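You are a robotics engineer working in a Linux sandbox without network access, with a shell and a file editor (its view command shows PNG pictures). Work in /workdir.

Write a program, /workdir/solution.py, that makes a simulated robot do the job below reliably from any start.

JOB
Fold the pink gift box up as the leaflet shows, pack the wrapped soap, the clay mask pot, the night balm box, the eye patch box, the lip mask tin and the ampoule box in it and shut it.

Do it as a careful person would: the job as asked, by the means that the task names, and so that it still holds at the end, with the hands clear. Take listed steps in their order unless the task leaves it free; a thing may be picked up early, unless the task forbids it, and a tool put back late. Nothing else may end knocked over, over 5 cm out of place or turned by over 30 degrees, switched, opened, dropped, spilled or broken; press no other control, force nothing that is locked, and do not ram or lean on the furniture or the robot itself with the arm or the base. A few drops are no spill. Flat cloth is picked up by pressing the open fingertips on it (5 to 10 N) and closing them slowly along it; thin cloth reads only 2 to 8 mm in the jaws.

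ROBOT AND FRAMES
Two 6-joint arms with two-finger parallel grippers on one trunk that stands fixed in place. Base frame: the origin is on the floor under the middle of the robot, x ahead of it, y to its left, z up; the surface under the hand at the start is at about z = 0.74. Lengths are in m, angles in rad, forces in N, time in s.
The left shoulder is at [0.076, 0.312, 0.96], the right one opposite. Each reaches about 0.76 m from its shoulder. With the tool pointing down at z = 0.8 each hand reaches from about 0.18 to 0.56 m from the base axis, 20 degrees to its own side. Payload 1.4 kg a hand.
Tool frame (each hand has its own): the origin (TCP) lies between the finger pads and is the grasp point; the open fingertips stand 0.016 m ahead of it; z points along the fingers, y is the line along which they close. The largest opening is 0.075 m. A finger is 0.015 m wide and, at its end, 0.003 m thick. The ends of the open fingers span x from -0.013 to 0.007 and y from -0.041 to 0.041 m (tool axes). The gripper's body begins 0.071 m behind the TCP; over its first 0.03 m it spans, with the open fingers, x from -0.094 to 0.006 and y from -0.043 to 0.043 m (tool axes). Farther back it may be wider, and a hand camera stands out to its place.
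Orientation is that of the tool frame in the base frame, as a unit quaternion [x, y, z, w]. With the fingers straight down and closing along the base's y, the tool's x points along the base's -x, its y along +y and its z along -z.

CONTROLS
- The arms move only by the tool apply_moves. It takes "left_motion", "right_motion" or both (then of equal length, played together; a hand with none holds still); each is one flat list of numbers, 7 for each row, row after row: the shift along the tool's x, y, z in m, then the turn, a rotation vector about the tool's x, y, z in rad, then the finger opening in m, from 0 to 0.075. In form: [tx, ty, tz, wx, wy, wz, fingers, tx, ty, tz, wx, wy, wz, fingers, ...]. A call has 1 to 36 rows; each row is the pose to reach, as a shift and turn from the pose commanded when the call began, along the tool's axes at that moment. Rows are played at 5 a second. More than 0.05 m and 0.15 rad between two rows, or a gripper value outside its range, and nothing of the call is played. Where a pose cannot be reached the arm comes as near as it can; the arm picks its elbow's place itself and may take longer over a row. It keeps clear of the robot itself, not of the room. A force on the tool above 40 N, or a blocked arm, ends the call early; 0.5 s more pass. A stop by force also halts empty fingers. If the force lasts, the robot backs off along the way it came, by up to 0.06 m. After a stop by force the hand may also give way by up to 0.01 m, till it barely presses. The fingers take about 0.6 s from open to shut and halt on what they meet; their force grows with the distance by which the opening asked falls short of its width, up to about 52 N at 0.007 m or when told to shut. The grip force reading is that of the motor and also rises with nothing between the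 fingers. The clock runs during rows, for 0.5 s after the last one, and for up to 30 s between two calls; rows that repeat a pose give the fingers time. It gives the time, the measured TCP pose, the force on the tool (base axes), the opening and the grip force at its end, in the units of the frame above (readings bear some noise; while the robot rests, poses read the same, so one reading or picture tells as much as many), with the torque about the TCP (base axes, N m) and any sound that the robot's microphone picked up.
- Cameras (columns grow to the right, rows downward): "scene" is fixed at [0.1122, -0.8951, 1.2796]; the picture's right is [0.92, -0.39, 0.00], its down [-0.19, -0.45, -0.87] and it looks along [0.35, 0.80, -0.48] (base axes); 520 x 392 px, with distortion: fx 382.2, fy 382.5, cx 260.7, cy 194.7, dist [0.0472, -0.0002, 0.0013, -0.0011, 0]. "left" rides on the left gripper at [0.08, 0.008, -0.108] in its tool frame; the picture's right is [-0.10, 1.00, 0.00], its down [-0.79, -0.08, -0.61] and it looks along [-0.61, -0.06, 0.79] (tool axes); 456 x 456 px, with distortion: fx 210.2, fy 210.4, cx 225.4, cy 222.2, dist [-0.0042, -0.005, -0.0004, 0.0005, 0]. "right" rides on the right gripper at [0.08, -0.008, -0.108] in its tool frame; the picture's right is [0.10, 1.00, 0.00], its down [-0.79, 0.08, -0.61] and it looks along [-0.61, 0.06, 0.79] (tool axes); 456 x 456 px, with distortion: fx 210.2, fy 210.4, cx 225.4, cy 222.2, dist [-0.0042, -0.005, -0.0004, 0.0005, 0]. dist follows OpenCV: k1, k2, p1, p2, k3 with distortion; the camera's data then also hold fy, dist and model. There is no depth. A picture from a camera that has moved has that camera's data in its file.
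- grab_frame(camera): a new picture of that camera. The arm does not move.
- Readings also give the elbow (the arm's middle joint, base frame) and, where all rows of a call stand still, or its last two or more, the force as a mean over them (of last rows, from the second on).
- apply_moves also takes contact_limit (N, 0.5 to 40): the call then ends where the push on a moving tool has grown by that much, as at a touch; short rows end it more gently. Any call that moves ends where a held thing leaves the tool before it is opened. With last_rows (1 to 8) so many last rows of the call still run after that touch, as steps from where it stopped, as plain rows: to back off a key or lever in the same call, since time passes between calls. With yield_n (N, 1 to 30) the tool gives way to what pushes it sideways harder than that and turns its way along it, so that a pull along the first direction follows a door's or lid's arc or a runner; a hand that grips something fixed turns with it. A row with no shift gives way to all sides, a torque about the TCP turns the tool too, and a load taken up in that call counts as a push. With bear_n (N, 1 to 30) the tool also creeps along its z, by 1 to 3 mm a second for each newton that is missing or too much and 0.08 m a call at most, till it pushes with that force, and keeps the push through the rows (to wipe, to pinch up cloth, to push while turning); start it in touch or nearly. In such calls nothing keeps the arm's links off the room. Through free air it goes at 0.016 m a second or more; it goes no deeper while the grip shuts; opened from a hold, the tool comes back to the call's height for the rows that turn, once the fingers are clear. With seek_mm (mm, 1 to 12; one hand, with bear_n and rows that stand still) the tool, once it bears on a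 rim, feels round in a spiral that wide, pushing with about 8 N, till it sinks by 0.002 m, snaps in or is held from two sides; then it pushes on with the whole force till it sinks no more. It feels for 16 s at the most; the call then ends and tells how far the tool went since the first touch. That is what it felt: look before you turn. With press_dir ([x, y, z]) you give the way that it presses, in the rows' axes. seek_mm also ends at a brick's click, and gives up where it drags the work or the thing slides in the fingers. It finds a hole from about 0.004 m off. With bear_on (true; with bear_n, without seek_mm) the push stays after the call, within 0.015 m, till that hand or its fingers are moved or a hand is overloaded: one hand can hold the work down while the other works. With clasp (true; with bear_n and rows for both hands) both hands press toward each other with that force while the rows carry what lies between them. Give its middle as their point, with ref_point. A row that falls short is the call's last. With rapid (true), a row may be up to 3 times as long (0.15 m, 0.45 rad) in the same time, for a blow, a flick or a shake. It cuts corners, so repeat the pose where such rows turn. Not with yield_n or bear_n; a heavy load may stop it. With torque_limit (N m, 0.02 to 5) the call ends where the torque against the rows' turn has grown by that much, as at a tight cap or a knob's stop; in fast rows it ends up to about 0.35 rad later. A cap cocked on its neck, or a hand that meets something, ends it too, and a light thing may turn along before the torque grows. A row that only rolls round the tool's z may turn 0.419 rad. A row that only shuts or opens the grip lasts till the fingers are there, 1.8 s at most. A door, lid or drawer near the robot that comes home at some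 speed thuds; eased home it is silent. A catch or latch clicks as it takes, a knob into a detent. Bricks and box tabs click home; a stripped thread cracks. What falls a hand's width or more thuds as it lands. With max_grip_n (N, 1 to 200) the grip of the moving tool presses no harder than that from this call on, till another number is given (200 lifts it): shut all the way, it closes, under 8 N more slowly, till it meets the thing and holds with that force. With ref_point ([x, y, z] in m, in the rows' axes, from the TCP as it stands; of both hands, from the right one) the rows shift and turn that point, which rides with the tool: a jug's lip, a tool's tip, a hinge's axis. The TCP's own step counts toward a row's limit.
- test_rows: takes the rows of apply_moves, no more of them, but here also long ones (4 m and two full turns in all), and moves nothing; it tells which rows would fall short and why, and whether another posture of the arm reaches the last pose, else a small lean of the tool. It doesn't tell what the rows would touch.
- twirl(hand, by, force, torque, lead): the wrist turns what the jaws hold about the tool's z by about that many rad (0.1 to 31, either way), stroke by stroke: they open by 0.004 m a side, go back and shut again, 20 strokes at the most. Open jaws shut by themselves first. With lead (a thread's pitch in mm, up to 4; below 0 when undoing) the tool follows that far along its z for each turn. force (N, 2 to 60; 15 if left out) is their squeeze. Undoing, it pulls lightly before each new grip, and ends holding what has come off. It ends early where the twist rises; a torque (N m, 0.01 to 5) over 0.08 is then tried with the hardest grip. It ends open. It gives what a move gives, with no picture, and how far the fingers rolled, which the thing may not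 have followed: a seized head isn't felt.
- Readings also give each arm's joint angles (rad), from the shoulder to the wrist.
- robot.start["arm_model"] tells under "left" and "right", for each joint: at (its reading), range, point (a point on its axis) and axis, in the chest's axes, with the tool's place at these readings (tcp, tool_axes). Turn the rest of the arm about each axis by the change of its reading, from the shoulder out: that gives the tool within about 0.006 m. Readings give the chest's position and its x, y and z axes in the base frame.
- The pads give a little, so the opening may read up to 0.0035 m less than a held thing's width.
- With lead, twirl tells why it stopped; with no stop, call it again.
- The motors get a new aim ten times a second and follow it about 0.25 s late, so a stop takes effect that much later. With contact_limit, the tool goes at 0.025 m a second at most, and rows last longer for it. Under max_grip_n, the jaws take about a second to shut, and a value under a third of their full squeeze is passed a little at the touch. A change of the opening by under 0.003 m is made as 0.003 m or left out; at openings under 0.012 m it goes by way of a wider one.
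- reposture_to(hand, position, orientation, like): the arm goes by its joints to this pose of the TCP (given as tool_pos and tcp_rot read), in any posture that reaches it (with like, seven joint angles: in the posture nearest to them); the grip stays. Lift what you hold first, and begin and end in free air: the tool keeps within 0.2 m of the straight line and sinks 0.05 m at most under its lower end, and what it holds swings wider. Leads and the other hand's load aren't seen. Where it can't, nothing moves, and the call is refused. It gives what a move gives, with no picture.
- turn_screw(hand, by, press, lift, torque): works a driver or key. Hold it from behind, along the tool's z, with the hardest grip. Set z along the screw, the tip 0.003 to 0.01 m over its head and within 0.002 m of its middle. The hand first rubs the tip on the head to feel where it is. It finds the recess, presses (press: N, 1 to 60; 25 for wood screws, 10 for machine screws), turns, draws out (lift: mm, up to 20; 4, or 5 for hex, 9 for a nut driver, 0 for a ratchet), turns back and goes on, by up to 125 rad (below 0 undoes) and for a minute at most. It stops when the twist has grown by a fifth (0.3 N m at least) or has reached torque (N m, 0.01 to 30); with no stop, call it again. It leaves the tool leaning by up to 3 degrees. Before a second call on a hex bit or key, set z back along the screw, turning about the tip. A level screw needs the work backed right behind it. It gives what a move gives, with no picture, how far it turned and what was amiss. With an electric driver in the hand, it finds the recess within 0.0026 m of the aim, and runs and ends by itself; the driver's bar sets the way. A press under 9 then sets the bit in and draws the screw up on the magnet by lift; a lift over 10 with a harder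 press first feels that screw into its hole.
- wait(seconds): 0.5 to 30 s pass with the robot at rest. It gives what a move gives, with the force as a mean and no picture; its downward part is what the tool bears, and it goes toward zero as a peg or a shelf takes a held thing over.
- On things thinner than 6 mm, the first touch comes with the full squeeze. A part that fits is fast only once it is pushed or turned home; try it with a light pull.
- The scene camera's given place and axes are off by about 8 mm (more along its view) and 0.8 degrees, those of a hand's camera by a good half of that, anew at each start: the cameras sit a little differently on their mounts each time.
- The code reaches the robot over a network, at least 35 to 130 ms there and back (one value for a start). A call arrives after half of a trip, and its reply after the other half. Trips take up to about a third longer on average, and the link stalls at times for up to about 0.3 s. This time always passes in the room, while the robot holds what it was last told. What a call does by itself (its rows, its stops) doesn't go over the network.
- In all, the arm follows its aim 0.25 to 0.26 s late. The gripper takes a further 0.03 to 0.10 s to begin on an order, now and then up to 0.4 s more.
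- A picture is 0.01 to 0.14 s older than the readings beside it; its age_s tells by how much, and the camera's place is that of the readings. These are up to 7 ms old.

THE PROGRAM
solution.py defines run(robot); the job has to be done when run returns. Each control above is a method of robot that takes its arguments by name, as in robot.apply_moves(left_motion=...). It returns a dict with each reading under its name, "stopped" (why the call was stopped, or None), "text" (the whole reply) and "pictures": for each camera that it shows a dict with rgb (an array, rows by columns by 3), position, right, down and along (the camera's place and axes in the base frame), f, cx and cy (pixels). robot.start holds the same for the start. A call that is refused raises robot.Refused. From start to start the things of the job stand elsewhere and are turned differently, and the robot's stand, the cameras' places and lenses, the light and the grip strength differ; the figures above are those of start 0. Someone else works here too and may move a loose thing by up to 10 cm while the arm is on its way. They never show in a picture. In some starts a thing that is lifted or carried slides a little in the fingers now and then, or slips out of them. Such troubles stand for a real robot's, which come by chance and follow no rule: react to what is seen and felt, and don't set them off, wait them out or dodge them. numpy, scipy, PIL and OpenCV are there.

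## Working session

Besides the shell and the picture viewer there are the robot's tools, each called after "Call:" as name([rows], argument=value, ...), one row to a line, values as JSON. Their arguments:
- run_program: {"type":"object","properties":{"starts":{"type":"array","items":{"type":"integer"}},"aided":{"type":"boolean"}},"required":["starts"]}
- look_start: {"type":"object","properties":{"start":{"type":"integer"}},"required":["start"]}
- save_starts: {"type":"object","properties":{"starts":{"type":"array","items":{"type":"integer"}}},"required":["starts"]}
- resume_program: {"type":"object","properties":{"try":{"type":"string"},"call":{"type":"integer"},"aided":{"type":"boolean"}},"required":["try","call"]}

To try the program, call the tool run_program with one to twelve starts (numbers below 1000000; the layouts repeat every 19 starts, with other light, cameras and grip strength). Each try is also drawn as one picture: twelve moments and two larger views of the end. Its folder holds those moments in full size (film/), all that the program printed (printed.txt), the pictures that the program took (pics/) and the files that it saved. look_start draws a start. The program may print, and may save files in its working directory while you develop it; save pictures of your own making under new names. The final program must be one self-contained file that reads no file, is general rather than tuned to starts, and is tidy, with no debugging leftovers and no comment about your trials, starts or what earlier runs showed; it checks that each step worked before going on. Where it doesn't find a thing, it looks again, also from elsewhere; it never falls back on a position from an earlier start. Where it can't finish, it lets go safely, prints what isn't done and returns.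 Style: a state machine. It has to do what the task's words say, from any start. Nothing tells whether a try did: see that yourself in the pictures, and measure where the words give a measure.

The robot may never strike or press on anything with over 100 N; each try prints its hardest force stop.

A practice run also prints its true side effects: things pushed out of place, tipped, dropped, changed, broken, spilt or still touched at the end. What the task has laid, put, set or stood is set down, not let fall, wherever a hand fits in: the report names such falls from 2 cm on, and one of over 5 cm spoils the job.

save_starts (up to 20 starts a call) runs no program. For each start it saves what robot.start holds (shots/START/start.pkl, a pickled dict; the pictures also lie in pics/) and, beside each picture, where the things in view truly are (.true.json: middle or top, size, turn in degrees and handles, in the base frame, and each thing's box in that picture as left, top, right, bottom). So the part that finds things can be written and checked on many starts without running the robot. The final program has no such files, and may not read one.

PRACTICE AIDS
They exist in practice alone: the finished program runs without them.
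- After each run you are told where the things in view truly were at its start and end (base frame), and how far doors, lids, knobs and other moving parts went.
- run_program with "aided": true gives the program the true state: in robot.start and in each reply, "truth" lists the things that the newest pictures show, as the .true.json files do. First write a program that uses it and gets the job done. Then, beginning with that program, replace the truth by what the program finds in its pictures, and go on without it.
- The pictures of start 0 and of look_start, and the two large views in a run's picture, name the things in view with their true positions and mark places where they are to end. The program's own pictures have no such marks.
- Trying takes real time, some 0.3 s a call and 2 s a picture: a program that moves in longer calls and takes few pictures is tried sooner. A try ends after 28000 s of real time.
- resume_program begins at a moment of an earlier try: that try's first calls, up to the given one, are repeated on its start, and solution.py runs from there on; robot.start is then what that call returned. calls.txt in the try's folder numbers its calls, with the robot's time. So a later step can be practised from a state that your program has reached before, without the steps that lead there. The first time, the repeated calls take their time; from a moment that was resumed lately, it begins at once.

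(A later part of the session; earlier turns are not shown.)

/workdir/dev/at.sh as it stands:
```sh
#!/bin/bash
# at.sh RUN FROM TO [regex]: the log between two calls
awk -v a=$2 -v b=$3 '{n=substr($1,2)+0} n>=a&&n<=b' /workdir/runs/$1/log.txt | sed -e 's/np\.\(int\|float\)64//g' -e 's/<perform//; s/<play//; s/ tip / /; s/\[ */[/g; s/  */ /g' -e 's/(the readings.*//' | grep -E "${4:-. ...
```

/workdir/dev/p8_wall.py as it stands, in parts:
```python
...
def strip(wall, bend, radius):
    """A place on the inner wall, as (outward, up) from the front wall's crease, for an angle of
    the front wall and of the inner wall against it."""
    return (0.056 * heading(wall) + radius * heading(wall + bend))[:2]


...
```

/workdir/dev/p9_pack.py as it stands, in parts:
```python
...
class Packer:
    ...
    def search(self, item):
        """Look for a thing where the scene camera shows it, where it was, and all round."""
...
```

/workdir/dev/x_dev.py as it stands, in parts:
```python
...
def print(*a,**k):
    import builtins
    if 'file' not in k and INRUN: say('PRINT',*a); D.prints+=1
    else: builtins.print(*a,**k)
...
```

Call:
run_program(starts=[0,1,2,4,8,10,15,16,22,26], aided=true)

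```text
start 0: the program ran to its end; ended at 377 s after 238 calls; force stops 0; side effects: none; picture: runs/073_start0/film.png
truly, at the start (base frame, m): pink gift box middle [0.423, -0.202, 0.741], turned -176.0 degrees; wrapped soap middle [0.517, 0.177, 0.755], turned -103.0 degrees; pink gift box inside top [0.423, -0.203, 0.742], turned -176.0 degrees; clay mask pot middle [0.505, 0.088, 0.755], turned -86.0 degrees; night balm box middle [0.585, 0.077, 0.755], turned -104.0 degrees; eye patch box middle [0.438, 0.188, 0.754], turned -94.0 degrees; lip mask tin middle [0.426, 0.099, 0.753], turned -107.0 degrees; ampoule box middle [0.597, 0.166, 0.753], turned -95.0 degrees; pink gift box right front ear middle [0.294, -0.11, 0.741], turned to -0.0 degrees (shut 90.0, open 0.0); pink gift box inner wall middle [0.411, -0.045, 0.741], turned to -0.0 degrees (shut 90.0, open 0.0); pink gift box wall top middle [0.414, -0.073, 0.741], turned to -0.0 degrees (shut 90.0, open 0.0); pink gift box front wall middle [0.416, -0.101, 0.741], turned to -0.0 degrees (shut 90.0, open 0.0); pink gift box right side middle [0.301, -0.211, 0.741], turned to 0.0 degrees (shut 90.0, open 0.0); pink gift box right back ear middle [0.309, -0.31, 0.741], turned to 0.0 degrees (shut 90.0, open 0.0); pink gift box left front ear middle [0.537, -0.092, 0.741], turned to -0.0 degrees (shut 90.0, open 0.0); pink gift box back wall middle [0.43, -0.302, 0.741], turned to -0.0 degrees (shut 90.0, open 0.0)
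truly, at the end (base frame, m): pink gift box middle [0.423, -0.202, 0.741], turned -176.0 degrees; wrapped soap middle [0.369, -0.232, 0.753], turned -86.0 degrees; pink gift box inside top [0.423, -0.203, 0.742], turned -176.0 degrees; clay mask pot middle [0.362, -0.174, 0.753], turned -37.0 degrees; night balm box middle [0.479, -0.158, 0.753], turned -86.0 degrees; eye patch box middle [0.48, -0.214, 0.752], turned -88.0 degrees; lip mask tin middle [0.416, -0.169, 0.751], turned 167.0 degrees; ampoule box middle [0.428, -0.232, 0.751], turned -86.0 degrees; pink gift box right lid wing middle [0.325, -0.411, 0.741], turned to 0.0 degrees (shut 90.0, open 0.0); pink gift box right back ear middle [0.309, -0.31, 0.741], turned to 0.0 degrees (shut 90.0, open 0.0); pink gift box lid middle [0.437, -0.399, 0.741], turned to -0.0 degrees (shut 90.0, open 0.0); pink gift box right side middle [0.301, -0.211, 0.741], turned to 0.0 degrees (shut 90.0, open 0.0); pink gift box back wall middle [0.43, -0.302, 0.741], turned to 0.0 degrees (shut 90.0, open 0.0); pink gift box lid flap middle [0.444, -0.492, 0.741], turned to 0.0 degrees (shut 90.0, open 0.0); pink gift box right front ear middle [0.294, -0.109, 0.741], turned to 0.0 degrees (shut 90.0, open 0.0); pink gift box left lid wing middle [0.55, -0.395, 0.741], turned to 0.0 degrees (shut 90.0, open 0.0)
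truly, parts that move: pink gift box right front ear turns from 90 (shut) to 0 (open) degrees: -0 at the start, -0 to -0 on the way, 0 at the end; pink gift box inner wall turns from 90 (shut) to 0 (open) degrees: -0 at the start, -0 to -0 on the way, -0 at the end; pink gift box wall top turns from 90 (shut) to 0 (open) degrees: -0 at the start, -0 to -0 on the way, -0 at the end; pink gift box front wall turns from 90 (shut) to 0 (open) degrees: -0 at the start, -0 to -0 on the way, 0 at the end; pink gift box right side turns from 90 (shut) to 0 (open) degrees: 0 at the start, 0 to 0 on the way, 0 at the end; pink gift box right back ear turns from 90 (shut) to 0 (open) degrees: 0 at the start, 0 to 0 on the way, 0 at the end; pink gift box left front ear turns from 90 (shut) to 0 (open) degrees: -0 at the start, -0 to -0 on the way, 0 at the end; pink gift box back wall turns from 90 (shut) to 0 (open) degrees: -0 at the start, -0 to -0 on the way, 0 at the end

start 1: the program ran to its end; ended at 306 s after 190 calls; force stops 1, the hardest at 41 N; side effects: none; picture: runs/073_start1/film.png
truly, at the start (base frame, m): pink gift box middle [0.417, -0.141, 0.741], turned -180.0 degrees; wrapped soap middle [0.556, 0.212, 0.755], turned -93.0 degrees; pink gift box inside top [0.417, -0.143, 0.742], turned -180.0 degrees; clay mask pot middle [0.559, 0.123, 0.755], turned -76.0 degrees; night balm box middle [0.639, 0.125, 0.755], turned -94.0 degrees; eye patch box middle [0.476, 0.209, 0.754], turned -84.0 degrees; lip mask tin middle [0.479, 0.12, 0.753], turned -97.0 degrees; ampoule box middle [0.636, 0.215, 0.753], turned -85.0 degrees; pink gift box right front ear middle [0.294, -0.041, 0.741], turned to -0.0 degrees (shut 90.0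, open 0.0); pink gift box right side middle [0.295, -0.142, 0.741], turned to -0.0 degrees (shut 90.0, open 0.0); pink gift box front wall middle [0.416, -0.041, 0.741], turned to -0.0 degrees (shut 90.0, open 0.0); pink gift box wall top middle [0.416, -0.012, 0.741], turned to -0.0 degrees (shut 90.0, open 0.0); pink gift box inner wall middle [0.416, 0.016, 0.741], turned to -0.0 degrees (shut 90.0, open 0.0); pink gift box right back ear middle [0.296, -0.242, 0.741], turned to 0.0 degrees (shut 90.0, open 0.0); goods tray middle [0.558, 0.167, 0.747], turned -88.0 degrees; pink gift box back wall middle [0.418, -0.242, 0.741], turned to -0.0 degrees (shut 90.0, open 0.0)
truly, at the end (base frame, m): pink gift box middle [0.417, -0.141, 0.741], turned -180.0 degrees; wrapped soap middle [0.363, -0.171, 0.753], turned -90.0 degrees; pink gift box inside top [0.417, -0.143, 0.742], turned -180.0 degrees; clay mask pot middle [0.362, -0.109, 0.753], turned -106.0 degrees; night balm box middle [0.474, -0.12, 0.753], turned -176.0 degrees; eye patch box middle [0.473, -0.175, 0.752], turned -89.0 degrees; lip mask tin middle [0.418, -0.11, 0.751], turned 173.0 degrees; ampoule box middle [0.417, -0.172, 0.751], turned 91.0 degrees; pink gift box right lid wing middle [0.306, -0.343, 0.741], turned to 0.0 degrees (shut 90.0, open 0.0); pink gift box right back ear middle [0.296, -0.242, 0.741], turned to 0.2 degrees (shut 90.0, open 0.0); pink gift box lid middle [0.418, -0.339, 0.741], turned to -0.1 degrees (shut 90.0, open 0.0); pink gift box lid flap middle [0.419, -0.432, 0.741], turned to 0.0 degrees (shut 90.0, open 0.0); pink gift box back wall middle [0.417, -0.242, 0.741], turned to 0.1 degrees (shut 90.0, open 0.0); pink gift box right side middle [0.295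, -0.142, 0.741], turned to 0.9 degrees (shut 90.0, open 0.0); pink gift box left lid wing middle [0.531, -0.342, 0.741], turned to -0.0 degrees (shut 90.0, open 0.0); pink gift box left back ear middle [0.539, -0.24, 0.741], turned to 0.0 degrees (shut 90.0, open 0.0)
truly, parts that move: pink gift box right front ear turns from 90 (shut) to 0 (open) degrees: -0 at the start, -0 to -0 on the way, 0 at the end; pink gift box right side turns from 90 (shut) to 0 (open) degrees: -0 at the start, -0 to 0.9 on the way, 0.9 at the end; pink gift box front wall turns from 90 (shut) to 0 (open) degrees: -0 at the start, -0 to 0.1 on the way, -0 at the end; pink gift box wall top turns from 90 (shut) to 0 (open) degrees: -0 at the start, -0 to -0 on the way, 0 at the end; pink gift box inner wall turns from 90 (shut) to 0 (open) degrees: -0 at the start, -0 to -0 on the way, 0 at the end; pink gift box right back ear turns from 90 (shut) to 0 (open) degrees: 0 at the start, 0 to 0.2 on the way, 0.2 at the end; pink gift box back wall turns from 90 (shut) to 0 (open) degrees: -0 at the start, -0 to 0.1 on the way, 0.1 at the end; pink gift box left side turns from 90 (shut) to 0 (open) degrees: 0 at the start, 0 to 0.1 on the way, 0.1 at the end

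start 2: the program ran to its end; ended at 243 s after 166 calls; force stops 0; side effects: none; picture: runs/073_start2/film.png
truly, at the start (base frame, m): pink gift box middle [0.385, -0.135, 0.741], turned 151.0 degrees; wrapped soap middle [0.51, 0.266, 0.755], turned -89.0 degrees; pink gift box inside top [0.384, -0.136, 0.742], turned 151.0 degrees; clay mask pot middle [0.519, 0.176, 0.755], turned -72.0 degrees; night balm box middle [0.598, 0.184, 0.755], turned -90.0 degrees; eye patch box middle [0.43, 0.258, 0.754], turned -80.0 degrees; lip mask tin middle [0.439, 0.168, 0.753], turned -93.0 degrees; ampoule box middle [0.59, 0.274, 0.753], turned -81.0 degrees; pink gift box right side middle [0.278, -0.076, 0.741], turned to 0.0 degrees (shut 90.0, open 0.0); pink gift box right front ear middle [0.327, 0.013, 0.741], turned to -0.0 degrees (shut 90.0, open 0.0); pink gift box right back ear middle [0.23, -0.164, 0.741], turned to 0.0 degrees (shut 90.0, open 0.0); pink gift box front wall middle [0.433, -0.047, 0.741], turned to -0.0 degrees (shut 90.0, open 0.0); pink gift box wall top middle [0.447, -0.022, 0.741], turned to -0.0 degrees (shut 90.0, open 0.0); pink gift box back wall middle [0.336, -0.223, 0.741], turned to -0.0 degrees (shut 90.0, open 0.0); pink gift box inner wall middle [0.46, 0.003, 0.741], turned to -0.0 degrees (shut 90.0, open 0.0); pink gift box right lid wing middle [0.189, -0.257, 0.741], turned to 0.0 degrees (shut 90.0, open 0.0)
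truly, at the end (base frame, m): pink gift box middle [0.401, -0.099, 0.741], turned 157.0 degrees; wrapped soap middle [0.341, -0.105, 0.753], turned 67.0 degrees; pink gift box inside top [0.401, -0.1, 0.742], turned 157.0 degrees; clay mask pot middle [0.324, -0.006, 0.753], turned -134.0 degrees; night balm box middle [0.466, -0.09, 0.753], turned -113.0 degrees; eye patch box middle [0.416, -0.136, 0.764], turned -112.0 degrees; lip mask tin middle [0.425, -0.073, 0.751], turned -118.0 degrees; ampoule box middle [0.391, -0.126, 0.751], turned -112.0 degrees; pink gift box lid flap middle [0.286, -0.366, 0.741], turned to 0.0 degrees (shut 90.0, open 0.0); pink gift box lid middle [0.323, -0.28, 0.741], turned to -0.0 degrees (shut 90.0, open 0.0); pink gift box right lid wing middle [0.218, -0.239, 0.741], turned to 0.0 degrees (shut 90.0, open 0.0); pink gift box left lid wing middle [0.425, -0.328, 0.741], turned to 0.1 degrees (shut 90.0, open 0.0); pink gift box back wall middle [0.362, -0.191, 0.741], turned to 0.0 degrees (shut 90.0, open 0.0); pink gift box right back ear middle [0.25, -0.142, 0.741], turned to 0.1 degrees (shut 90.0, open 0.0); pink gift box left back ear middle [0.474, -0.239, 0.741], turned to 0.1 degrees (shut 90.0, open 0.0); goods tray middle [0.514, 0.221, 0.747], turned -84.0 degrees
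truly, parts that move: pink gift box right side turns from 90 (shut) to 0 (open) degrees: 0 at the start, 0 to 0.1 on the way, 0.1 at the end; pink gift box right front ear turns from 90 (shut) to 0 (open) degrees: -0 at the start, -0 to 0.4 on the way, 0.4 at the end; pink gift box right back ear turns from 90 (shut) to 0 (open) degrees: 0 at the start, 0 to 0.1 on the way, 0.1 at the end; pink gift box front wall turns from 90 (shut) to 0 (open) degrees: -0 at the start, -0 to 0.3 on the way, 0.3 at the end; pink gift box wall top turns from 90 (shut) to 0 (open) degrees: -0 at the start, -0 to -0 on the way, 0 at the end; pink gift box back wall turns from 90 (shut) to 0 (open) degrees: -0 at the start, -0 to 0.1 on the way, 0 at the end; pink gift box inner wall turns from 90 (shut) to 0 (open) degrees: -0 at the start, -0 to -0 on the way, -0 at the end; pink gift box right lid wing turns from 90 (shut) to 0 (open) degrees: 0 at the start, 0 to 0 on the way, 0 at the end

start 4: the program ran to its end; ended at 372 s after 235 calls; force stops 0; side effects: none; picture: runs/073_start4/film.png
truly, at the start (base frame, m): pink gift box middle [0.374, -0.272, 0.741], turned 165.0 degrees; wrapped soap middle [0.525, 0.121, 0.755], turned -101.0 degrees; pink gift box inside top [0.374, -0.273, 0.742], turned 165.0 degrees; clay mask pot middle [0.515, 0.032, 0.755], turned -84.0 degrees; night balm box middle [0.595, 0.023, 0.755], turned -102.0 degrees; eye patch box middle [0.445, 0.13, 0.754], turned -92.0 degrees; lip mask tin middle [0.436, 0.04, 0.753], turned -105.0 degrees; ampoule box middle [0.604, 0.112, 0.753], turned -93.0 degrees; pink gift box right front ear middle [0.284, -0.142, 0.741], turned to -0.0 degrees (shut 90.0, open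 0.0); pink gift box right side middle [0.257, -0.239, 0.741], turned to -0.0 degrees (shut 90.0, open 0.0); pink gift box front wall middle [0.401, -0.175, 0.741], turned to -0.0 degrees (shut 90.0, open 0.0); pink gift box wall top middle [0.409, -0.147, 0.741], turned to -0.0 degrees (shut 90.0, open 0.0); pink gift box inner wall middle [0.416, -0.12, 0.741], turned to -0.0 degrees (shut 90.0, open 0.0); pink gift box right back ear middle [0.231, -0.336, 0.741], turned to 0.0 degrees (shut 90.0, open 0.0); pink gift box back wall middle [0.348, -0.369, 0.741], turned to -0.0 degrees (shut 90.0, open 0.0); pink gift box left front ear middle [0.519, -0.206, 0.741], turned to -0.0 degrees (shut 90.0, open 0.0)
truly, at the end (base frame, m): pink gift box middle [0.357, -0.24, 0.741], turned 173.0 degrees; wrapped soap middle [0.299, -0.255, 0.753], turned -98.0 degrees; pink gift box inside top [0.357, -0.241, 0.742], turned 173.0 degrees; clay mask pot middle [0.305, -0.196, 0.753], turned -92.0 degrees; night balm box middle [0.417, -0.221, 0.753], turned -8.0 degrees; eye patch box middle [0.406, -0.285, 0.752], turned -98.0 degrees; lip mask tin middle [0.361, -0.212, 0.751], turned -42.0 degrees; ampoule box middle [0.354, -0.271, 0.751], turned -97.0 degrees; pink gift box right lid wing middle [0.22, -0.425, 0.741], turned to 0.1 degrees (shut 90.0, open 0.0); pink gift box right back ear middle [0.224, -0.324, 0.741], turned to 0.0 degrees (shut 90.0, open 0.0); pink gift box lid middle [0.332, -0.436, 0.741], turned to -0.0 degrees (shut 90.0, open 0.0); pink gift box back wall middle [0.345, -0.34, 0.741], turned to 0.0 degrees (shut 90.0, open 0.0); pink gift box right side middle [0.236, -0.224, 0.741], turned to 0.0 degrees (shut 90.0, open 0.0); pink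 gift box lid flap middle [0.321, -0.528, 0.741], turned to 0.0 degrees (shut 90.0, open 0.0); pink gift box left lid wing middle [0.444, -0.454, 0.741], turned to 0.1 degrees (shut 90.0, open 0.0); pink gift box left back ear middle [0.466, -0.355, 0.741], turned to 0.0 degrees (shut 90.0, open 0.0)
truly, parts that move: pink gift box right front ear turns from 90 (shut) to 0 (open) degrees: -0 at the start, -0 to -0 on the way, 0 at the end; pink gift box right side turns from 90 (shut) to 0 (open) degrees: -0 at the start, -0 to -0 on the way, 0 at the end; pink gift box front wall turns from 90 (shut) to 0 (open) degrees: -0 at the start, -0 to -0 on the way, 0 at the end; pink gift box wall top turns from 90 (shut) to 0 (open) degrees: -0 at the start, -0 to -0 on the way, 0 at the end; pink gift box inner wall turns from 90 (shut) to 0 (open) degrees: -0 at the start, -0 to -0 on the way, 0 at the end; pink gift box right back ear turns from 90 (shut) to 0 (open) degrees: 0 at the start, 0 to 0 on the way, 0 at the end; pink gift box back wall turns from 90 (shut) to 0 (open) degrees: -0 at the start, -0 to -0 on the way, 0 at the end; pink gift box left front ear turns from 90 (shut) to 0 (open) degrees: -0 at the start, -0 to -0 on the way, 0 at the end

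start 8: the program ran to its end; ended at 297 s after 191 calls; force stops 0; side effects: none; picture: runs/073_start8/film.png
truly, at the start (base frame, m): pink gift box middle [0.49, -0.119, 0.741], turned 157.0 degrees; wrapped soap middle [0.626, 0.322, 0.755], turned -97.0 degrees; pink gift box inside top [0.49, -0.12, 0.742], turned 157.0 degrees; clay mask pot middle [0.624, 0.232, 0.755], turned -80.0 degrees; night balm box middle [0.704, 0.23, 0.755], turned -98.0 degrees; eye patch box middle [0.546, 0.324, 0.754], turned -88.0 degrees; lip mask tin middle [0.544, 0.234, 0.753], turned -101.0 degrees; ampoule box middle [0.706, 0.32, 0.753], turned -89.0 degrees; pink gift box right side middle [0.378, -0.072, 0.741], turned to -0.0 degrees (shut 90.0, open 0.0); pink gift box right back ear middle [0.34, -0.165, 0.741], turned to 0.0 degrees (shut 90.0, open 0.0); pink gift box right front ear middle [0.417, 0.021, 0.741], turned to -0.0 degrees (shut 90.0, open 0.0); pink gift box right lid wing middle [0.309, -0.261, 0.741], turned to 0.0 degrees (shut 90.0, open 0.0); pink gift box front wall middle [0.529, -0.026, 0.741], turned to -0.0 degrees (shut 90.0, open 0.0); pink gift box back wall middle [0.452, -0.212, 0.741], turned to -0.0 degrees (shut 90.0, open 0.0); pink gift box wall top middle [0.54, 0.0, 0.741], turned to 0.0 degrees (shut 90.0, open 0.0); pink gift box inner wall middle [0.551, 0.026, 0.741], turned to 0.0 degrees (shut 90.0, open 0.0)
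truly, at the end (base frame, m): pink gift box middle [0.491, -0.119, 0.741], turned 157.0 degrees; wrapped soap middle [0.431, -0.126, 0.753], turned -113.0 degrees; pink gift box inside top [0.49, -0.12, 0.742], turned 157.0 degrees; clay mask pot middle [0.452, -0.07, 0.753], turned -147.0 degrees; night balm box middle [0.559, -0.113, 0.753], turned -114.0 degrees; eye patch box middle [0.539, -0.167, 0.752], turned -113.0 degrees; lip mask tin middle [0.501, -0.087, 0.751], turned 177.0 degrees; ampoule box middle [0.493, -0.147, 0.751], turned -104.0 degrees; pink gift box lid flap middle [0.379, -0.387, 0.741], turned to 0.0 degrees (shut 90.0, open 0.0); pink gift box right lid wing middle [0.309, -0.262, 0.741], turned to 0.0 degrees (shut 90.0, open 0.0); pink gift box lid middle [0.415, -0.302, 0.741], turned to -0.0 degrees (shut 90.0, open 0.0); pink gift box right back ear middle [0.34, -0.165, 0.741], turned to 0.0 degrees (shut 90.0, open 0.0); pink gift box back wall middle [0.452, -0.212, 0.741], turned to 0.0 degrees (shut 90.0, open 0.0); pink gift box left lid wing middle [0.517, -0.348, 0.741], turned to -0.0 degrees (shut 90.0, open 0.0); pink gift box right side middle [0.378, -0.072, 0.741], turned to 0.0 degrees (shut 90.0, open 0.0); pink gift box left back ear middle [0.564, -0.258, 0.741], turned to 0.0 degrees (shut 90.0, open 0.0)
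truly, parts that move: pink gift box right side turns from 90 (shut) to 0 (open) degrees: -0 at the start, -0 to -0 on the way, 0 at the end; pink gift box right back ear turns from 90 (shut) to 0 (open) degrees: 0 at the start, 0 to 0 on the way, 0 at the end; pink gift box right front ear turns from 90 (shut) to 0 (open) degrees: -0 at the start, -0 to -0 on the way, 0 at the end; pink gift box right lid wing turns from 90 (shut) to 0 (open) degrees: 0 at the start, 0 to 0 on the way, 0 at the end; pink gift box front wall turns from 90 (shut) to 0 (open) degrees: -0 at the start, -0 to -0 on the way, 0 at the end; pink gift box back wall turns from 90 (shut) to 0 (open) degrees: -0 at the start, -0 to -0 on the way, 0 at the end; pink gift box wall top turns from 90 (shut) to 0 (open) degrees: 0 at the start, 0 to 0 on the way, -0 at the end; pink gift box inner wall turns from 90 (shut) to 0 (open) degrees: 0 at the start, 0 to 0 on the way, -0 at the end

start 10: the program ran to its end; ended at 657 s after 447 calls; force stops 1, the hardest at 48 N; side effects: none; picture: runs/073_start10/film.png
truly, at the start (base frame, m): pink gift box middle [0.428, -0.233, 0.741], turned 166.0 degrees; wrapped soap middle [0.551, 0.161, 0.755], turned -92.0 degrees; pink gift box inside top [0.427, -0.234, 0.742], turned 166.0 degrees; clay mask pot middle [0.556, 0.071, 0.755], turned -75.0 degrees; night balm box middle [0.636, 0.075, 0.755], turned -93.0 degrees; eye patch box middle [0.471, 0.157, 0.754], turned -83.0 degrees; lip mask tin middle [0.476, 0.067, 0.753], turned -96.0 degrees; ampoule box middle [0.631, 0.165, 0.753], turned -84.0 degrees; pink gift box right front ear middle [0.334, -0.105, 0.741], turned to -0.0 degrees (shut 90.0,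 open 0.0); pink gift box right side middle [0.309, -0.203, 0.741], turned to -0.0 degrees (shut 90.0, open 0.0); pink gift box right back ear middle [0.285, -0.3, 0.741], turned to 0.0 degrees (shut 90.0, open 0.0); pink gift box front wall middle [0.452, -0.135, 0.741], turned to -0.0 degrees (shut 90.0, open 0.0); pink gift box wall top middle [0.459, -0.108, 0.741], turned to -0.0 degrees (shut 90.0, open 0.0); pink gift box inner wall middle [0.466, -0.081, 0.741], turned to -0.0 degrees (shut 90.0, open 0.0); pink gift box back wall middle [0.403, -0.331, 0.741], turned to -0.0 degrees (shut 90.0, open 0.0); pink gift box right lid wing middle [0.269, -0.401, 0.741], turned to 0.0 degrees (shut 90.0, open 0.0)
truly, at the end (base frame, m): pink gift box middle [0.388, -0.175, 0.741], turned 167.0 degrees; wrapped soap middle [0.336, -0.185, 0.753], turned -102.0 degrees; pink gift box inside top [0.388, -0.176, 0.742], turned 167.0 degrees; clay mask pot middle [0.34, -0.125, 0.753], turned -146.0 degrees; night balm box middle [0.665, 0.072, 0.755], turned -72.0 degrees; eye patch box middle [0.449, -0.219, 0.752], turned 72.0 degrees; lip mask tin middle [0.396, -0.159, 0.751], turned -67.0 degrees; ampoule box middle [0.673, 0.135, 0.753], turned -51.0 degrees; pink gift box right lid wing middle [0.232, -0.345, 0.741], turned to 0.1 degrees (shut 90.0, open 0.0); pink gift box lid middle [0.343, -0.367, 0.741], turned to 0.0 degrees (shut 90.0, open 0.0); pink gift box lid flap middle [0.321, -0.458, 0.741], turned to 0.0 degrees (shut 90.0, open 0.0); pink gift box right back ear middle [0.247, -0.244, 0.741], turned to 0.0 degrees (shut 90.0, open 0.0); pink gift box back wall middle [0.365, -0.273, 0.741], turned to 0.0 degrees (shut 90.0, open 0.0); pink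 gift box left lid wing middle [0.452, -0.397, 0.741], turned to 0.1 degrees (shut 90.0, open 0.0); pink gift box right side middle [0.269, -0.147, 0.741], turned to 0.9 degrees (shut 90.0, open 0.0); pink gift box left back ear middle [0.484, -0.3, 0.741], turned to 0.0 degrees (shut 90.0, open 0.0)
truly, parts that move: pink gift box right front ear turns from 90 (shut) to 0 (open) degrees: -0 at the start, -0 to 0.1 on the way, 0.1 at the end; pink gift box right side turns from 90 (shut) to 0 (open) degrees: -0 at the start, -0 to 1.1 on the way, 0.9 at the end; pink gift box right back ear turns from 90 (shut) to 0 (open) degrees: 0 at the start, 0 to 0 on the way, 0 at the end; pink gift box front wall turns from 90 (shut) to 0 (open) degrees: -0 at the start, -0 to 0.1 on the way, 0 at the end; pink gift box wall top turns from 90 (shut) to 0 (open) degrees: -0 at the start, -0 to -0 on the way, -0 at the end; pink gift box inner wall turns from 90 (shut) to 0 (open) degrees: -0 at the start, -0 to -0 on the way, -0 at the end; pink gift box back wall turns from 90 (shut) to 0 (open) degrees: -0 at the start, -0 to 0.1 on the way, 0 at the end; pink gift box right lid wing turns from 90 (shut) to 0 (open) degrees: 0 at the start, 0 to 0.1 on the way, 0.1 at the end

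start 15: the program ran to its end; ended at 463 s after 349 calls; force stops 0; side effects: none; picture: runs/073_start15/film.png
truly, at the start (base frame, m): pink gift box middle [0.496, -0.226, 0.741], turned 176.0 degrees; wrapped soap middle [0.625, 0.176, 0.755], turned -103.0 degrees; pink gift box inside top [0.496, -0.227, 0.742], turned 176.0 degrees; clay mask pot middle [0.613, 0.087, 0.755], turned -86.0 degrees; night balm box middle [0.693, 0.076, 0.755], turned -104.0 degrees; eye patch box middle [0.546, 0.187, 0.754], turned -94.0 degrees; lip mask tin middle [0.534, 0.097, 0.753], turned -107.0 degrees; ampoule box middle [0.705, 0.165, 0.753], turned -95.0 degrees; pink gift box right front ear middle [0.382, -0.116, 0.741], turned to -0.0 degrees (shut 90.0, open 0.0); pink gift box right side middle [0.375, -0.217, 0.741], turned to 0.0 degrees (shut 90.0, open 0.0); pink gift box front wall middle [0.504, -0.125, 0.741], turned to -0.0 degrees (shut 90.0, open 0.0); pink gift box wall top middle [0.506, -0.097, 0.741], turned to -0.0 degrees (shut 90.0, open 0.0); pink gift box right back ear middle [0.368, -0.317, 0.741], turned to 0.0 degrees (shut 90.0, open 0.0); pink gift box inner wall middle [0.508, -0.069, 0.741], turned to -0.0 degrees (shut 90.0, open 0.0); pink gift box back wall middle [0.489, -0.326, 0.741], turned to -0.0 degrees (shut 90.0, open 0.0); pink gift box right lid wing middle [0.369, -0.418, 0.741], turned to 0.0 degrees (shut 90.0, open 0.0)
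truly, at the end (base frame, m): pink gift box middle [0.496, -0.226, 0.741], turned 176.0 degrees; wrapped soap middle [0.442, -0.254, 0.753], turned -94.0 degrees; pink gift box inside top [0.496, -0.227, 0.742], turned 176.0 degrees; clay mask pot middle [0.44, -0.185, 0.753], turned -75.0 degrees; night balm box middle [0.693, 0.076, 0.755], turned -104.0 degrees; eye patch box middle [0.547, -0.26, 0.752], turned -94.0 degrees; lip mask tin middle [0.498, -0.199, 0.751], turned -50.0 degrees; ampoule box middle [0.705, 0.165, 0.753], turned -95.0 degrees; pink gift box right lid wing middle [0.369, -0.418, 0.741], turned to 0.0 degrees (shut 90.0, open 0.0); pink gift box right back ear middle [0.368, -0.317, 0.741], turned to 0.0 degrees (shut 90.0, open 0.0); pink gift box right side middle [0.375, -0.217, 0.741], turned to 0.0 degrees (shut 90.0, open 0.0); pink gift box lid middle [0.482, -0.423, 0.741], turned to -0.0 degrees (shut 90.0, open 0.0); pink gift box back wall middle [0.489, -0.326, 0.741], turned to 0.0 degrees (shut 90.0, open 0.0); pink gift box lid flap middle [0.475, -0.516, 0.741], turned to 0.0 degrees (shut 90.0, open 0.0); pink gift box right front ear middle [0.382, -0.116, 0.741], turned to 0.0 degrees (shut 90.0, open 0.0); pink gift box left lid wing middle [0.594, -0.435, 0.741], turned to 0.0 degrees (shut 90.0, open 0.0)
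truly, parts that move: pink gift box right front ear turns from 90 (shut) to 0 (open) degrees: -0 at the start, -0 to -0 on the way, 0 at the end; pink gift box right side turns from 90 (shut) to 0 (open) degrees: 0 at the start, 0 to 0 on the way, 0 at the end; pink gift box front wall turns from 90 (shut) to 0 (open) degrees: -0 at the start, -0 to -0 on the way, 0 at the end; pink gift box wall top turns from 90 (shut) to 0 (open) degrees: -0 at the start, -0 to -0 on the way, 0 at the end; pink gift box right back ear turns from 90 (shut) to 0 (open) degrees: 0 at the start, 0 to 0 on the way, 0 at the end; pink gift box inner wall turns from 90 (shut) to 0 (open) degrees: -0 at the start, -0 to -0 on the way, 0 at the end; pink gift box back wall turns from 90 (shut) to 0 (open) degrees: -0 at the start, -0 to -0 on the way, 0 at the end; pink gift box right lid wing turns from 90 (shut) to 0 (open) degrees: 0 at the start, 0 to 0 on the way, 0 at the end

start 16: the program ran to its end; ended at 534 s after 337 calls; force stops 0; side effects: none; picture: runs/073_start16/film.png
truly, at the start (base frame, m): pink gift box middle [0.386, -0.267, 0.741], turned 159.0 degrees; wrapped soap middle [0.506, 0.116, 0.755], turned -90.0 degrees; pink gift box inside top [0.386, -0.268, 0.742], turned 159.0 degrees; clay mask pot middle [0.513, 0.026, 0.755], turned -73.0 degrees; night balm box middle [0.593, 0.032, 0.755], turned -91.0 degrees; eye patch box middle [0.426, 0.109, 0.754], turned -81.0 degrees; lip mask tin middle [0.434, 0.019, 0.753], turned -94.0 degrees; ampoule box middle [0.586, 0.122, 0.753], turned -82.0 degrees; pink gift box right front ear middle [0.309, -0.129, 0.741], turned to -0.0 degrees (shut 90.0, open 0.0); pink gift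 box right side middle [0.272, -0.223, 0.741], turned to -0.0 degrees (shut 90.0, open 0.0); pink gift box front wall middle [0.422, -0.173, 0.741], turned to -0.0 degrees (shut 90.0, open 0.0); pink gift box wall top middle [0.432, -0.147, 0.741], turned to -0.0 degrees (shut 90.0, open 0.0); pink gift box right back ear middle [0.237, -0.317, 0.741], turned to 0.0 degrees (shut 90.0, open 0.0); pink gift box inner wall middle [0.442, -0.121, 0.741], turned to -0.0 degrees (shut 90.0, open 0.0); pink gift box back wall middle [0.35, -0.361, 0.741], turned to -0.0 degrees (shut 90.0, open 0.0); pink gift box left front ear middle [0.536, -0.216, 0.741], turned to -0.0 degrees (shut 90.0, open 0.0)
truly, at the end (base frame, m): pink gift box middle [0.386, -0.267, 0.741], turned 159.0 degrees; wrapped soap middle [0.314, -0.274, 0.761], turned -107.0 degrees; pink gift box inside top [0.386, -0.268, 0.742], turned 159.0 degrees; clay mask pot middle [0.336, -0.219, 0.763], turned 28.0 degrees; night balm box middle [0.452, -0.258, 0.753], turned -22.0 degrees; eye patch box middle [0.427, -0.312, 0.752], turned -111.0 degrees; lip mask tin middle [0.373, -0.183, 0.751], turned -88.0 degrees; ampoule box middle [0.364, -0.248, 0.751], turned -102.0 degrees; pink gift box right lid wing middle [0.209, -0.415, 0.741], turned to -0.0 degrees (shut 90.0, open 0.0); pink gift box right back ear middle [0.237, -0.317, 0.741], turned to 0.0 degrees (shut 90.0, open 0.0); pink gift box lid middle [0.315, -0.452, 0.741], turned to -0.1 degrees (shut 90.0, open 0.0); pink gift box back wall middle [0.35, -0.361, 0.741], turned to 0.1 degrees (shut 90.0, open 0.0); pink gift box right side middle [0.272, -0.223, 0.741], turned to 0.6 degrees (shut 90.0, open 0.0); pink gift box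 lid flap middle [0.282, -0.538, 0.741], turned to 0.0 degrees (shut 90.0, open 0.0); pink gift box left lid wing middle [0.419, -0.495, 0.741], turned to 0.0 degrees (shut 90.0, open 0.0); pink gift box left back ear middle [0.464, -0.404, 0.741], turned to 0.0 degrees (shut 90.0, open 0.0)
truly, parts that move: pink gift box right front ear turns from 90 (shut) to 0 (open) degrees: -0 at the start, -0 to 0.2 on the way, 0.2 at the end; pink gift box right side turns from 90 (shut) to 0 (open) degrees: -0 at the start, -0 to 0.6 on the way, 0.6 at the end; pink gift box front wall turns from 90 (shut) to 0 (open) degrees: -0 at the start, -0 to 0.1 on the way, 0.1 at the end; pink gift box wall top turns from 90 (shut) to 0 (open) degrees: -0 at the start, -0 to -0 on the way, -0 at the end; pink gift box right back ear turns from 90 (shut) to 0 (open) degrees: 0 at the start, 0 to 0 on the way, 0 at the end; pink gift box inner wall turns from 90 (shut) to 0 (open) degrees: -0 at the start, -0 to -0 on the way, -0 at the end; pink gift box back wall turns from 90 (shut) to 0 (open) degrees: -0 at the start, -0 to 0.1 on the way, 0.1 at the end; pink gift box left front ear turns from 90 (shut) to 0 (open) degrees: -0 at the start, -0 to 0.1 on the way, 0.1 at the end

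start 22: the program ran to its end; ended at 310 s after 184 calls; force stops 0; side effects: none; picture: runs/073_start22/film.png
truly, at the start (base frame, m): pink gift box middle [0.382, -0.294, 0.741], turned -160.0 degrees; wrapped soap middle [0.455, 0.121, 0.755], turned -90.0 degrees; pink gift box inside top [0.382, -0.295, 0.742], turned -160.0 degrees; clay mask pot middle [0.463, 0.031, 0.755], turned -73.0 degrees; night balm box middle [0.542, 0.038, 0.755], turned -91.0 degrees; eye patch box middle [0.375, 0.114, 0.754], turned -81.0 degrees; lip mask tin middle [0.383, 0.025, 0.753], turned -94.0 degrees; ampoule box middle [0.535, 0.128, 0.753], turned -82.0 degrees; pink gift box inner wall middle [0.329, -0.146, 0.741], turned to -0.0 degrees (shut 90.0, open 0.0); pink gift box wall top middle [0.339, -0.172, 0.741], turned to -0.0 degrees (shut 90.0, open 0.0); pink gift box front wall middle [0.348, -0.199, 0.741], turned to -0.0 degrees (shut 90.0, open 0.0); pink gift box right front ear middle [0.233, -0.239, 0.741], turned to -0.0 degrees (shut 90.0, open 0.0); pink gift box left front ear middle [0.462, -0.157, 0.741], turned to -0.0 degrees (shut 90.0, open 0.0); pink gift box right side middle [0.267, -0.335, 0.741], turned to 0.0 degrees (shut 90.0, open 0.0); pink gift box left side middle [0.497, -0.253, 0.741], turned to 0.0 degrees (shut 90.0, open 0.0); pink gift box back wall middle [0.416, -0.389, 0.741], turned to -0.0 degrees (shut 90.0, open 0.0)
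truly, at the end (base frame, m): pink gift box middle [0.382, -0.294, 0.741], turned -160.0 degrees; wrapped soap middle [0.346, -0.356, 0.753], turned 102.0 degrees; pink gift box inside top [0.382, -0.295, 0.742], turned -160.0 degrees; clay mask pot middle [0.415, -0.244, 0.753], turned 64.0 degrees; night balm box middle [0.32, -0.279, 0.753], turned -161.0 degrees; eye patch box middle [0.441, -0.296, 0.752], turned 109.0 degrees; lip mask tin middle [0.371, -0.264, 0.751], turned -73.0 degrees; ampoule box middle [0.396, -0.328, 0.751], turned 110.0 degrees; pink gift box right side middle [0.267, -0.335, 0.741], turned to 0.1 degrees (shut 90.0, open 0.0); pink gift box right back ear middle [0.301, -0.429, 0.741], turned to 0.0 degrees (shut 90.0, open 0.0); pink gift box right front ear middle [0.233, -0.239, 0.741], turned to 0.0 degrees (shut 90.0, open 0.0); pink gift box back wall middle [0.416, -0.389, 0.741], turned to 0.0 degrees (shut 90.0, open 0.0); pink gift box right lid wing middle [0.343, -0.521, 0.741], turned to 0.0 degrees (shut 90.0, open 0.0); pink gift box front wall middle [0.348, -0.199, 0.741], turned to 0.0 degrees (shut 90.0, open 0.0); pink gift box lid middle [0.448, -0.48, 0.741], turned to -0.0 degrees (shut 90.0, open 0.0); pink gift box wall top middle [0.339, -0.172, 0.741], turned to 0.0 degrees (shut 90.0, open 0.0)
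truly, parts that move: pink gift box inner wall turns from 90 (shut) to 0 (open) degrees: -0 at the start, -0 to -0 on the way, 0 at the end; pink gift box wall top turns from 90 (shut) to 0 (open) degrees: -0 at the start, -0 to -0 on the way, 0 at the end; pink gift box front wall turns from 90 (shut) to 0 (open) degrees: -0 at the start, -0 to -0 on the way, 0 at the end; pink gift box right front ear turns from 90 (shut) to 0 (open) degrees: -0 at the start, -0 to -0 on the way, 0 at the end; pink gift box left front ear turns from 90 (shut) to 0 (open) degrees: -0 at the start, -0 to -0 on the way, 0 at the end; pink gift box right side turns from 90 (shut) to 0 (open) degrees: 0 at the start, 0 to 0.1 on the way, 0.1 at the end; pink gift box left side turns from 90 (shut) to 0 (open) degrees: 0 at the start, 0 to 0 on the way, 0 at the end; pink gift box back wall turns from 90 (shut) to 0 (open) degrees: -0 at the start, -0 to -0 on the way, 0 at the end

start 26: the program ran to its end; ended at 374 s after 233 calls; force stops 2, the hardest at 44 N; side effects: none; picture: runs/073_start26/film.png
truly, at the start (base frame, m): pink gift box middle [0.457, -0.307, 0.741], turned -175.0 degrees; wrapped soap middle [0.512, 0.141, 0.755], turned -94.0 degrees; pink gift box inside top [0.457, -0.308, 0.742], turned -175.0 degrees; clay mask pot middle [0.515, 0.051, 0.755], turned -77.0 degrees; night balm box middle [0.595, 0.053, 0.755], turned -95.0 degrees; eye patch box middle [0.432, 0.139, 0.754], turned -85.0 degrees; lip mask tin middle [0.435, 0.049, 0.753], turned -98.0 degrees; ampoule box middle [0.592, 0.143, 0.753], turned -86.0 degrees; pink gift box right front ear middle [0.328, -0.216, 0.741], turned to -0.0 degrees (shut 90.0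, open 0.0); pink gift box inner wall middle [0.444, -0.15, 0.741], turned to -0.0 degrees (shut 90.0, open 0.0); pink gift box wall top middle [0.447, -0.178, 0.741], turned to -0.0 degrees (shut 90.0, open 0.0); pink gift box front wall middle [0.449, -0.206, 0.741], turned to -0.0 degrees (shut 90.0, open 0.0); pink gift box right side middle [0.336, -0.317, 0.741], turned to 0.0 degrees (shut 90.0, open 0.0); pink gift box left front ear middle [0.57, -0.196, 0.741], turned to -0.0 degrees (shut 90.0, open 0.0); pink gift box right back ear middle [0.344, -0.416, 0.741], turned to 0.0 degrees (shut 90.0, open 0.0); goods tray middle [0.513, 0.096, 0.747], turned -89.0 degrees
truly, at the end (base frame, m): pink gift box middle [0.383, -0.232, 0.741], turned -168.0 degrees; wrapped soap middle [0.346, -0.273, 0.753], turned 99.0 degrees; pink gift box inside top [0.383, -0.234, 0.742], turned -168.0 degrees; clay mask pot middle [0.297, -0.209, 0.753], turned -91.0 degrees; night balm box middle [0.435, -0.195, 0.753], turned -168.0 degrees; eye patch box middle [0.458, -0.25, 0.752], turned 97.0 degrees; lip mask tin middle [0.38, -0.202, 0.751], turned -132.0 degrees; ampoule box middle [0.394, -0.257, 0.751], turned -78.0 degrees; pink gift box right back ear middle [0.285, -0.356, 0.741], turned to 0.0 degrees (shut 90.0, open 0.0); pink gift box right lid wing middle [0.315, -0.453, 0.741], turned to 0.0 degrees (shut 90.0, open 0.0); pink gift box right side middle [0.263, -0.258, 0.741], turned to 0.9 degrees (shut 90.0, open 0.0); pink gift box back wall middle [0.404, -0.331, 0.741], turned to 0.0 degrees (shut 90.0, open 0.0); pink gift box lid middle [0.424, -0.426, 0.741], turned to -0.0 degrees (shut 90.0, open 0.0); pink gift box right front ear middle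 [0.243, -0.159, 0.741], turned to 0.0 degrees (shut 90.0, open 0.0); pink gift box lid flap middle [0.443, -0.517, 0.741], turned to 0.0 degrees (shut 90.0, open 0.0); pink gift box front wall middle [0.362, -0.134, 0.741], turned to 0.0 degrees (shut 90.0, open 0.0)
truly, parts that move: pink gift box right front ear turns from 90 (shut) to 0 (open) degrees: -0 at the start, -0 to -0 on the way, 0 at the end; pink gift box inner wall turns from 90 (shut) to 0 (open) degrees: -0 at the start, -0 to -0 on the way, -0 at the end; pink gift box wall top turns from 90 (shut) to 0 (open) degrees: -0 at the start, -0 to -0 on the way, -0 at the end; pink gift box front wall turns from 90 (shut) to 0 (open) degrees: -0 at the start, -0 to 0.1 on the way, 0 at the end; pink gift box right side turns from 90 (shut) to 0 (open) degrees: 0 at the start, 0 to 1.1 on the way, 0.9 at the end; pink gift box left front ear turns from 90 (shut) to 0 (open) degrees: -0 at the start, -0 to 0.1 on the way, 0 at the end; pink gift box right back ear turns from 90 (shut) to 0 (open) degrees: 0 at the start, 0 to 0 on the way, 0 at the end; pink gift box back wall turns from 90 (shut) to 0 (open) degrees: -0 at the start, -0 to 0.1 on the way, 0 at the end
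```

```bash
cd /workdir; for k in 0 1 2; do echo == $k; W=175 dev/at.sh 073_start$k 0 999 'SEE (take|deliver)|FETCH|PRINT|STOP|SLIDE|CRASH|SOUND|GLANCE BAD' | python3 -c "
import sys,re
for l in sys.stdin:
    l=l.strip(); w=l.split()
    if w[1]=='SEE':
        own=re.search(r'\| ('+w[3]+r' \S+) \|',l); print(w[0],w[2][:4],w[4],own[1] if own else '',l.split('||')[-1].replace('true uvz','')[4:] if w[2]=='deliver' else '',end=' ; ')
    else: print('\n'+l,end=' ')
"; echo; done
```

```text
== 0

#28 FETCH lip mask tin left (30, 0) w42 seat 0 32 0 2.9 #30 take True lip 2,5  ; #32 take True lip 3,2  ; #45 deli True lip -1,-0   [-5 35 11] yaw 163 tilt 0 ; 
#45 FETCH eye patch box right (40, 0) w44 seat 54 -30 0 5.4 #49 take True eye 1,6,1  ; #52 take True eye -3,-16,1  ; #66 deli True eye -2,-7,0   [56 -14 12] yaw 88 tilt 0 ; 
#66 FETCH clay mask pot left (30, 0) w46 seat -56 32 0 2.9 #68 take True cla -4,-4  ; 
#69 FETCH clay mask pot left (30, 0) w46 seat -56 32 0 2.1 #71 take True cla -3,-1  ; #74 take True cla -3,-3  ; #87 deli True cla -1,-1   [-59 34 13] yaw 139 tilt 0 ; 
#87 FETCH wrapped soap left (40, 0) w42 seat -56 -30 0 4.5 #89 take True wra -4,-5,-2  ; #92 take True wra -3,-5,-2  ; #107 deli True wra -3,2,0   [-56 -24 13] yaw 90 tilt 0 ; 
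#107 FETCH night balm box left (40, 0) w46 seat -2 -14 0 3.9 #109 take True nig -3,-2,3  ; #113 take True nig -28,8,-13  ; 
#114 FETCH night balm box left (43, 0) w46 seat -2 -14 0 4.7 #116 take True nig -4,-1,3  ; 
#117 FETCH night balm box left (43, 0) w46 seat -2 -14 0 4.2 #119 take True nig -7,0,4  ; #122 take True nig -34,10,-14  ; 
#123 FETCH ampoule box left (20, 90) w60 spot 0.48 -0.02 0.0 #125 take True amp -2,-2,-1  ; #128 take True amp -2,-1,-1  ; #138 deli True amp -1,-1,-2   [70 180 11] yaw 98 tilt 0 ; 
#138 FETCH ampoule box right (0, 0) w34 seat 0 -30 0 1.5 #142 take True amp 2,-1,-0  ; #146 take True amp 1,-1,-0  ; #158 deli True amp -1,-2,1   [3 -28 11] yaw 90 tilt 0 ; 
#158 FETCH night balm box left (43, 0) w46 seat 56 40 0 3.0 #160 take True nig -5,1,3  ; #163 take True nig -35,8,-19  ; 
#164 FETCH night balm box left (43, 0) w46 seat 56 40 0 2.1 #166 take True nig -5,1,0  ; 
#167 FETCH night balm box left (43, 0) w46 seat 56 40 0 2.6 #169 take True nig -9,1,3  ; #173 take True nig -37,9,-18  ; 
#174 FETCH night balm box right (37, 0) w46 seat 56 40 0 2.3 #178 take True nig 1,-1,0  ; 
#179 FETCH night balm box left (40, 0) w46 spot 0.48 -0.02 0.0 #183 take True nig -4,1,1  ; #187 take True nig -27,9,-13  ; 
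#191 FETCH night balm box right (37, 0) w46 seat 56 40 0 4.4 #195 take True nig 1,-2,3  ; 
#196 FETCH night balm box left (37, 0) w46 spot 0.48 -0.02 0.0 #200 take True nig -1,-1,0  ; #203 take True nig -15,3,5  ; #213 deli True nig -5,-2,-4   [83 184 13] yaw 101 tilt 0 ; 
#213 FETCH night balm box right (0, 0) w46 seat 56 40 0 0.4 #217 take True nig 2,-1,1  ; #220 take True nig 2,-2,1  ; #232 deli True nig -1,-4,-1   [59 42 13] yaw 90 tilt 0 ; 
#238 PRINT The box is packed and shut. 
== 1

#27 FETCH lip mask tin left (20, 0) w42 seat 0 32 0 2.2 #29 take True lip -2,-6  ; #32 take True lip -2,-5  ; #43 deli True lip -4,-7   [1 33 11] yaw 173 tilt 0 ; 
#43 FETCH eye patch box left (43, 0) w44 seat 54 -30 0 5.1 #45 take True eye -0,-7,-1  ; #48 take True eye -3,-4,1  ; #60 deli True eye -2,-8,0   [56 -32 12] yaw 91 tilt 0 ; 
#60 FETCH clay mask pot left (20, 0) w46 seat -56 32 0 1.0 #62 take True cla -1,-9  ; #65 take False   ; #78 deli True cla -3,-5   [-55 34 13] yaw 74 tilt 0 ; 
#78 FETCH wrapped soap left (30, 0) w42 seat -56 -30 0 3.3 #80 take True wra -2,-7,1  ; #84 take True wra -3,-10,-2  ; 
#87 PRINT pack the goods: the left hand was stopped: out of reach 
#96 FETCH wrapped soap left (40, 0) w42 seat -56 -30 0 4.9 #98 take True wra -1,-6,-1  ; #101 take True wra -1,-9,-0  ; #113 deli True wra -4,-2,0   [-53 -28 13] yaw 90 tilt 0 ; 
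#113 FETCH night balm box left (37, 0) w46 seat 56 32 0 2.9 #115 take True nig -2,-8,1  ; #119 take True nig -14,-7,-5  ; #131 deli True nig -3,-6,-2   [57 23 13] yaw 4 tilt 0 ; 
#131 SLIDE by 0 0 -28 drag 
#138 STOP stopped in row 2 (right hand): the force on the tool passed its limit at 41 N 
#138 PRINT pack the goods: the right hand was stopped: stopped in row 2 (right hand): the force on the tool passed its limit at 41 N 
#147 FETCH ampoule box left (30, 90) w60 spot 0.46 0.00 0.0 #149 take True amp -1,-5,1  ; #153 take True amp -1,-6,1  ; #163 deli True amp -5,-9,-2   [46 150 11] yaw 141 tilt 0 ; 
#163 FETCH ampoule box right (0, 0) w34 seat 0 -30 0 1.8 #167 take True amp 2,-4,1  ; #171 take True amp 2,-5,-2  ; #184 deli True amp -2,-3,1   [0 -29 11] yaw 91 tilt 0 ; 
#190 PRINT The box is packed and shut. 
== 2

#20 SLIDE by 0 45 14 drag 
#33 FETCH lip mask tin left (0, 0) w42 seat 0 32 0 0.0 #35 take True lip -2,7  ; #38 take True lip -2,5  ; #51 deli True lip 0,4   [0 35 11] yaw 86 tilt 0 ; 
#51 FETCH eye patch box left (30, 90) w56 seat 54 -30 0 4.9 #53 take True eye 1,8,-1  ; #56 take True eye -0,6,-4  ; #69 deli True eye 2,1,2   [47 -25 12] yaw 93 tilt 0 ; 
#69 FETCH clay mask pot left (0, 0) w46 seat -56 32 0 0.0 #71 take True cla -3,4  ; #74 take True cla -2,4  ; #86 deli True cla 1,5   [-53 34 13] yaw 92 tilt 0 ; 
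#86 FETCH wrapped soap left (10, 0) w42 seat -56 -30 0 1.0 #88 take True wra -1,9,-0  ; #91 take True wra -2,8,-1  ; #104 deli True wra -0,2,-2   [-55 -27 13] yaw 90 tilt 0 ; 
#104 SLIDE by -26 20 6 drag 
#123 FETCH night balm box left (20, 0) w46 seat 56 34 0 4.0 #126 take True nig -1,7,-1  ; #130 take True nig 1,6,1  ; #143 deli True nig -1,2,0   [56 36 13] yaw 90 tilt 0 ; 
#143 FETCH ampoule box left (20, 90) w60 seat 0 -30 0 3.3 #145 take True amp 1,3,-0  ; #148 take True amp -3,3,-0  ; #160 deli True amp -1,2,-2   [1 -27 11] yaw 91 tilt 0 ; 
#166 PRINT The box is packed and shut. 
```

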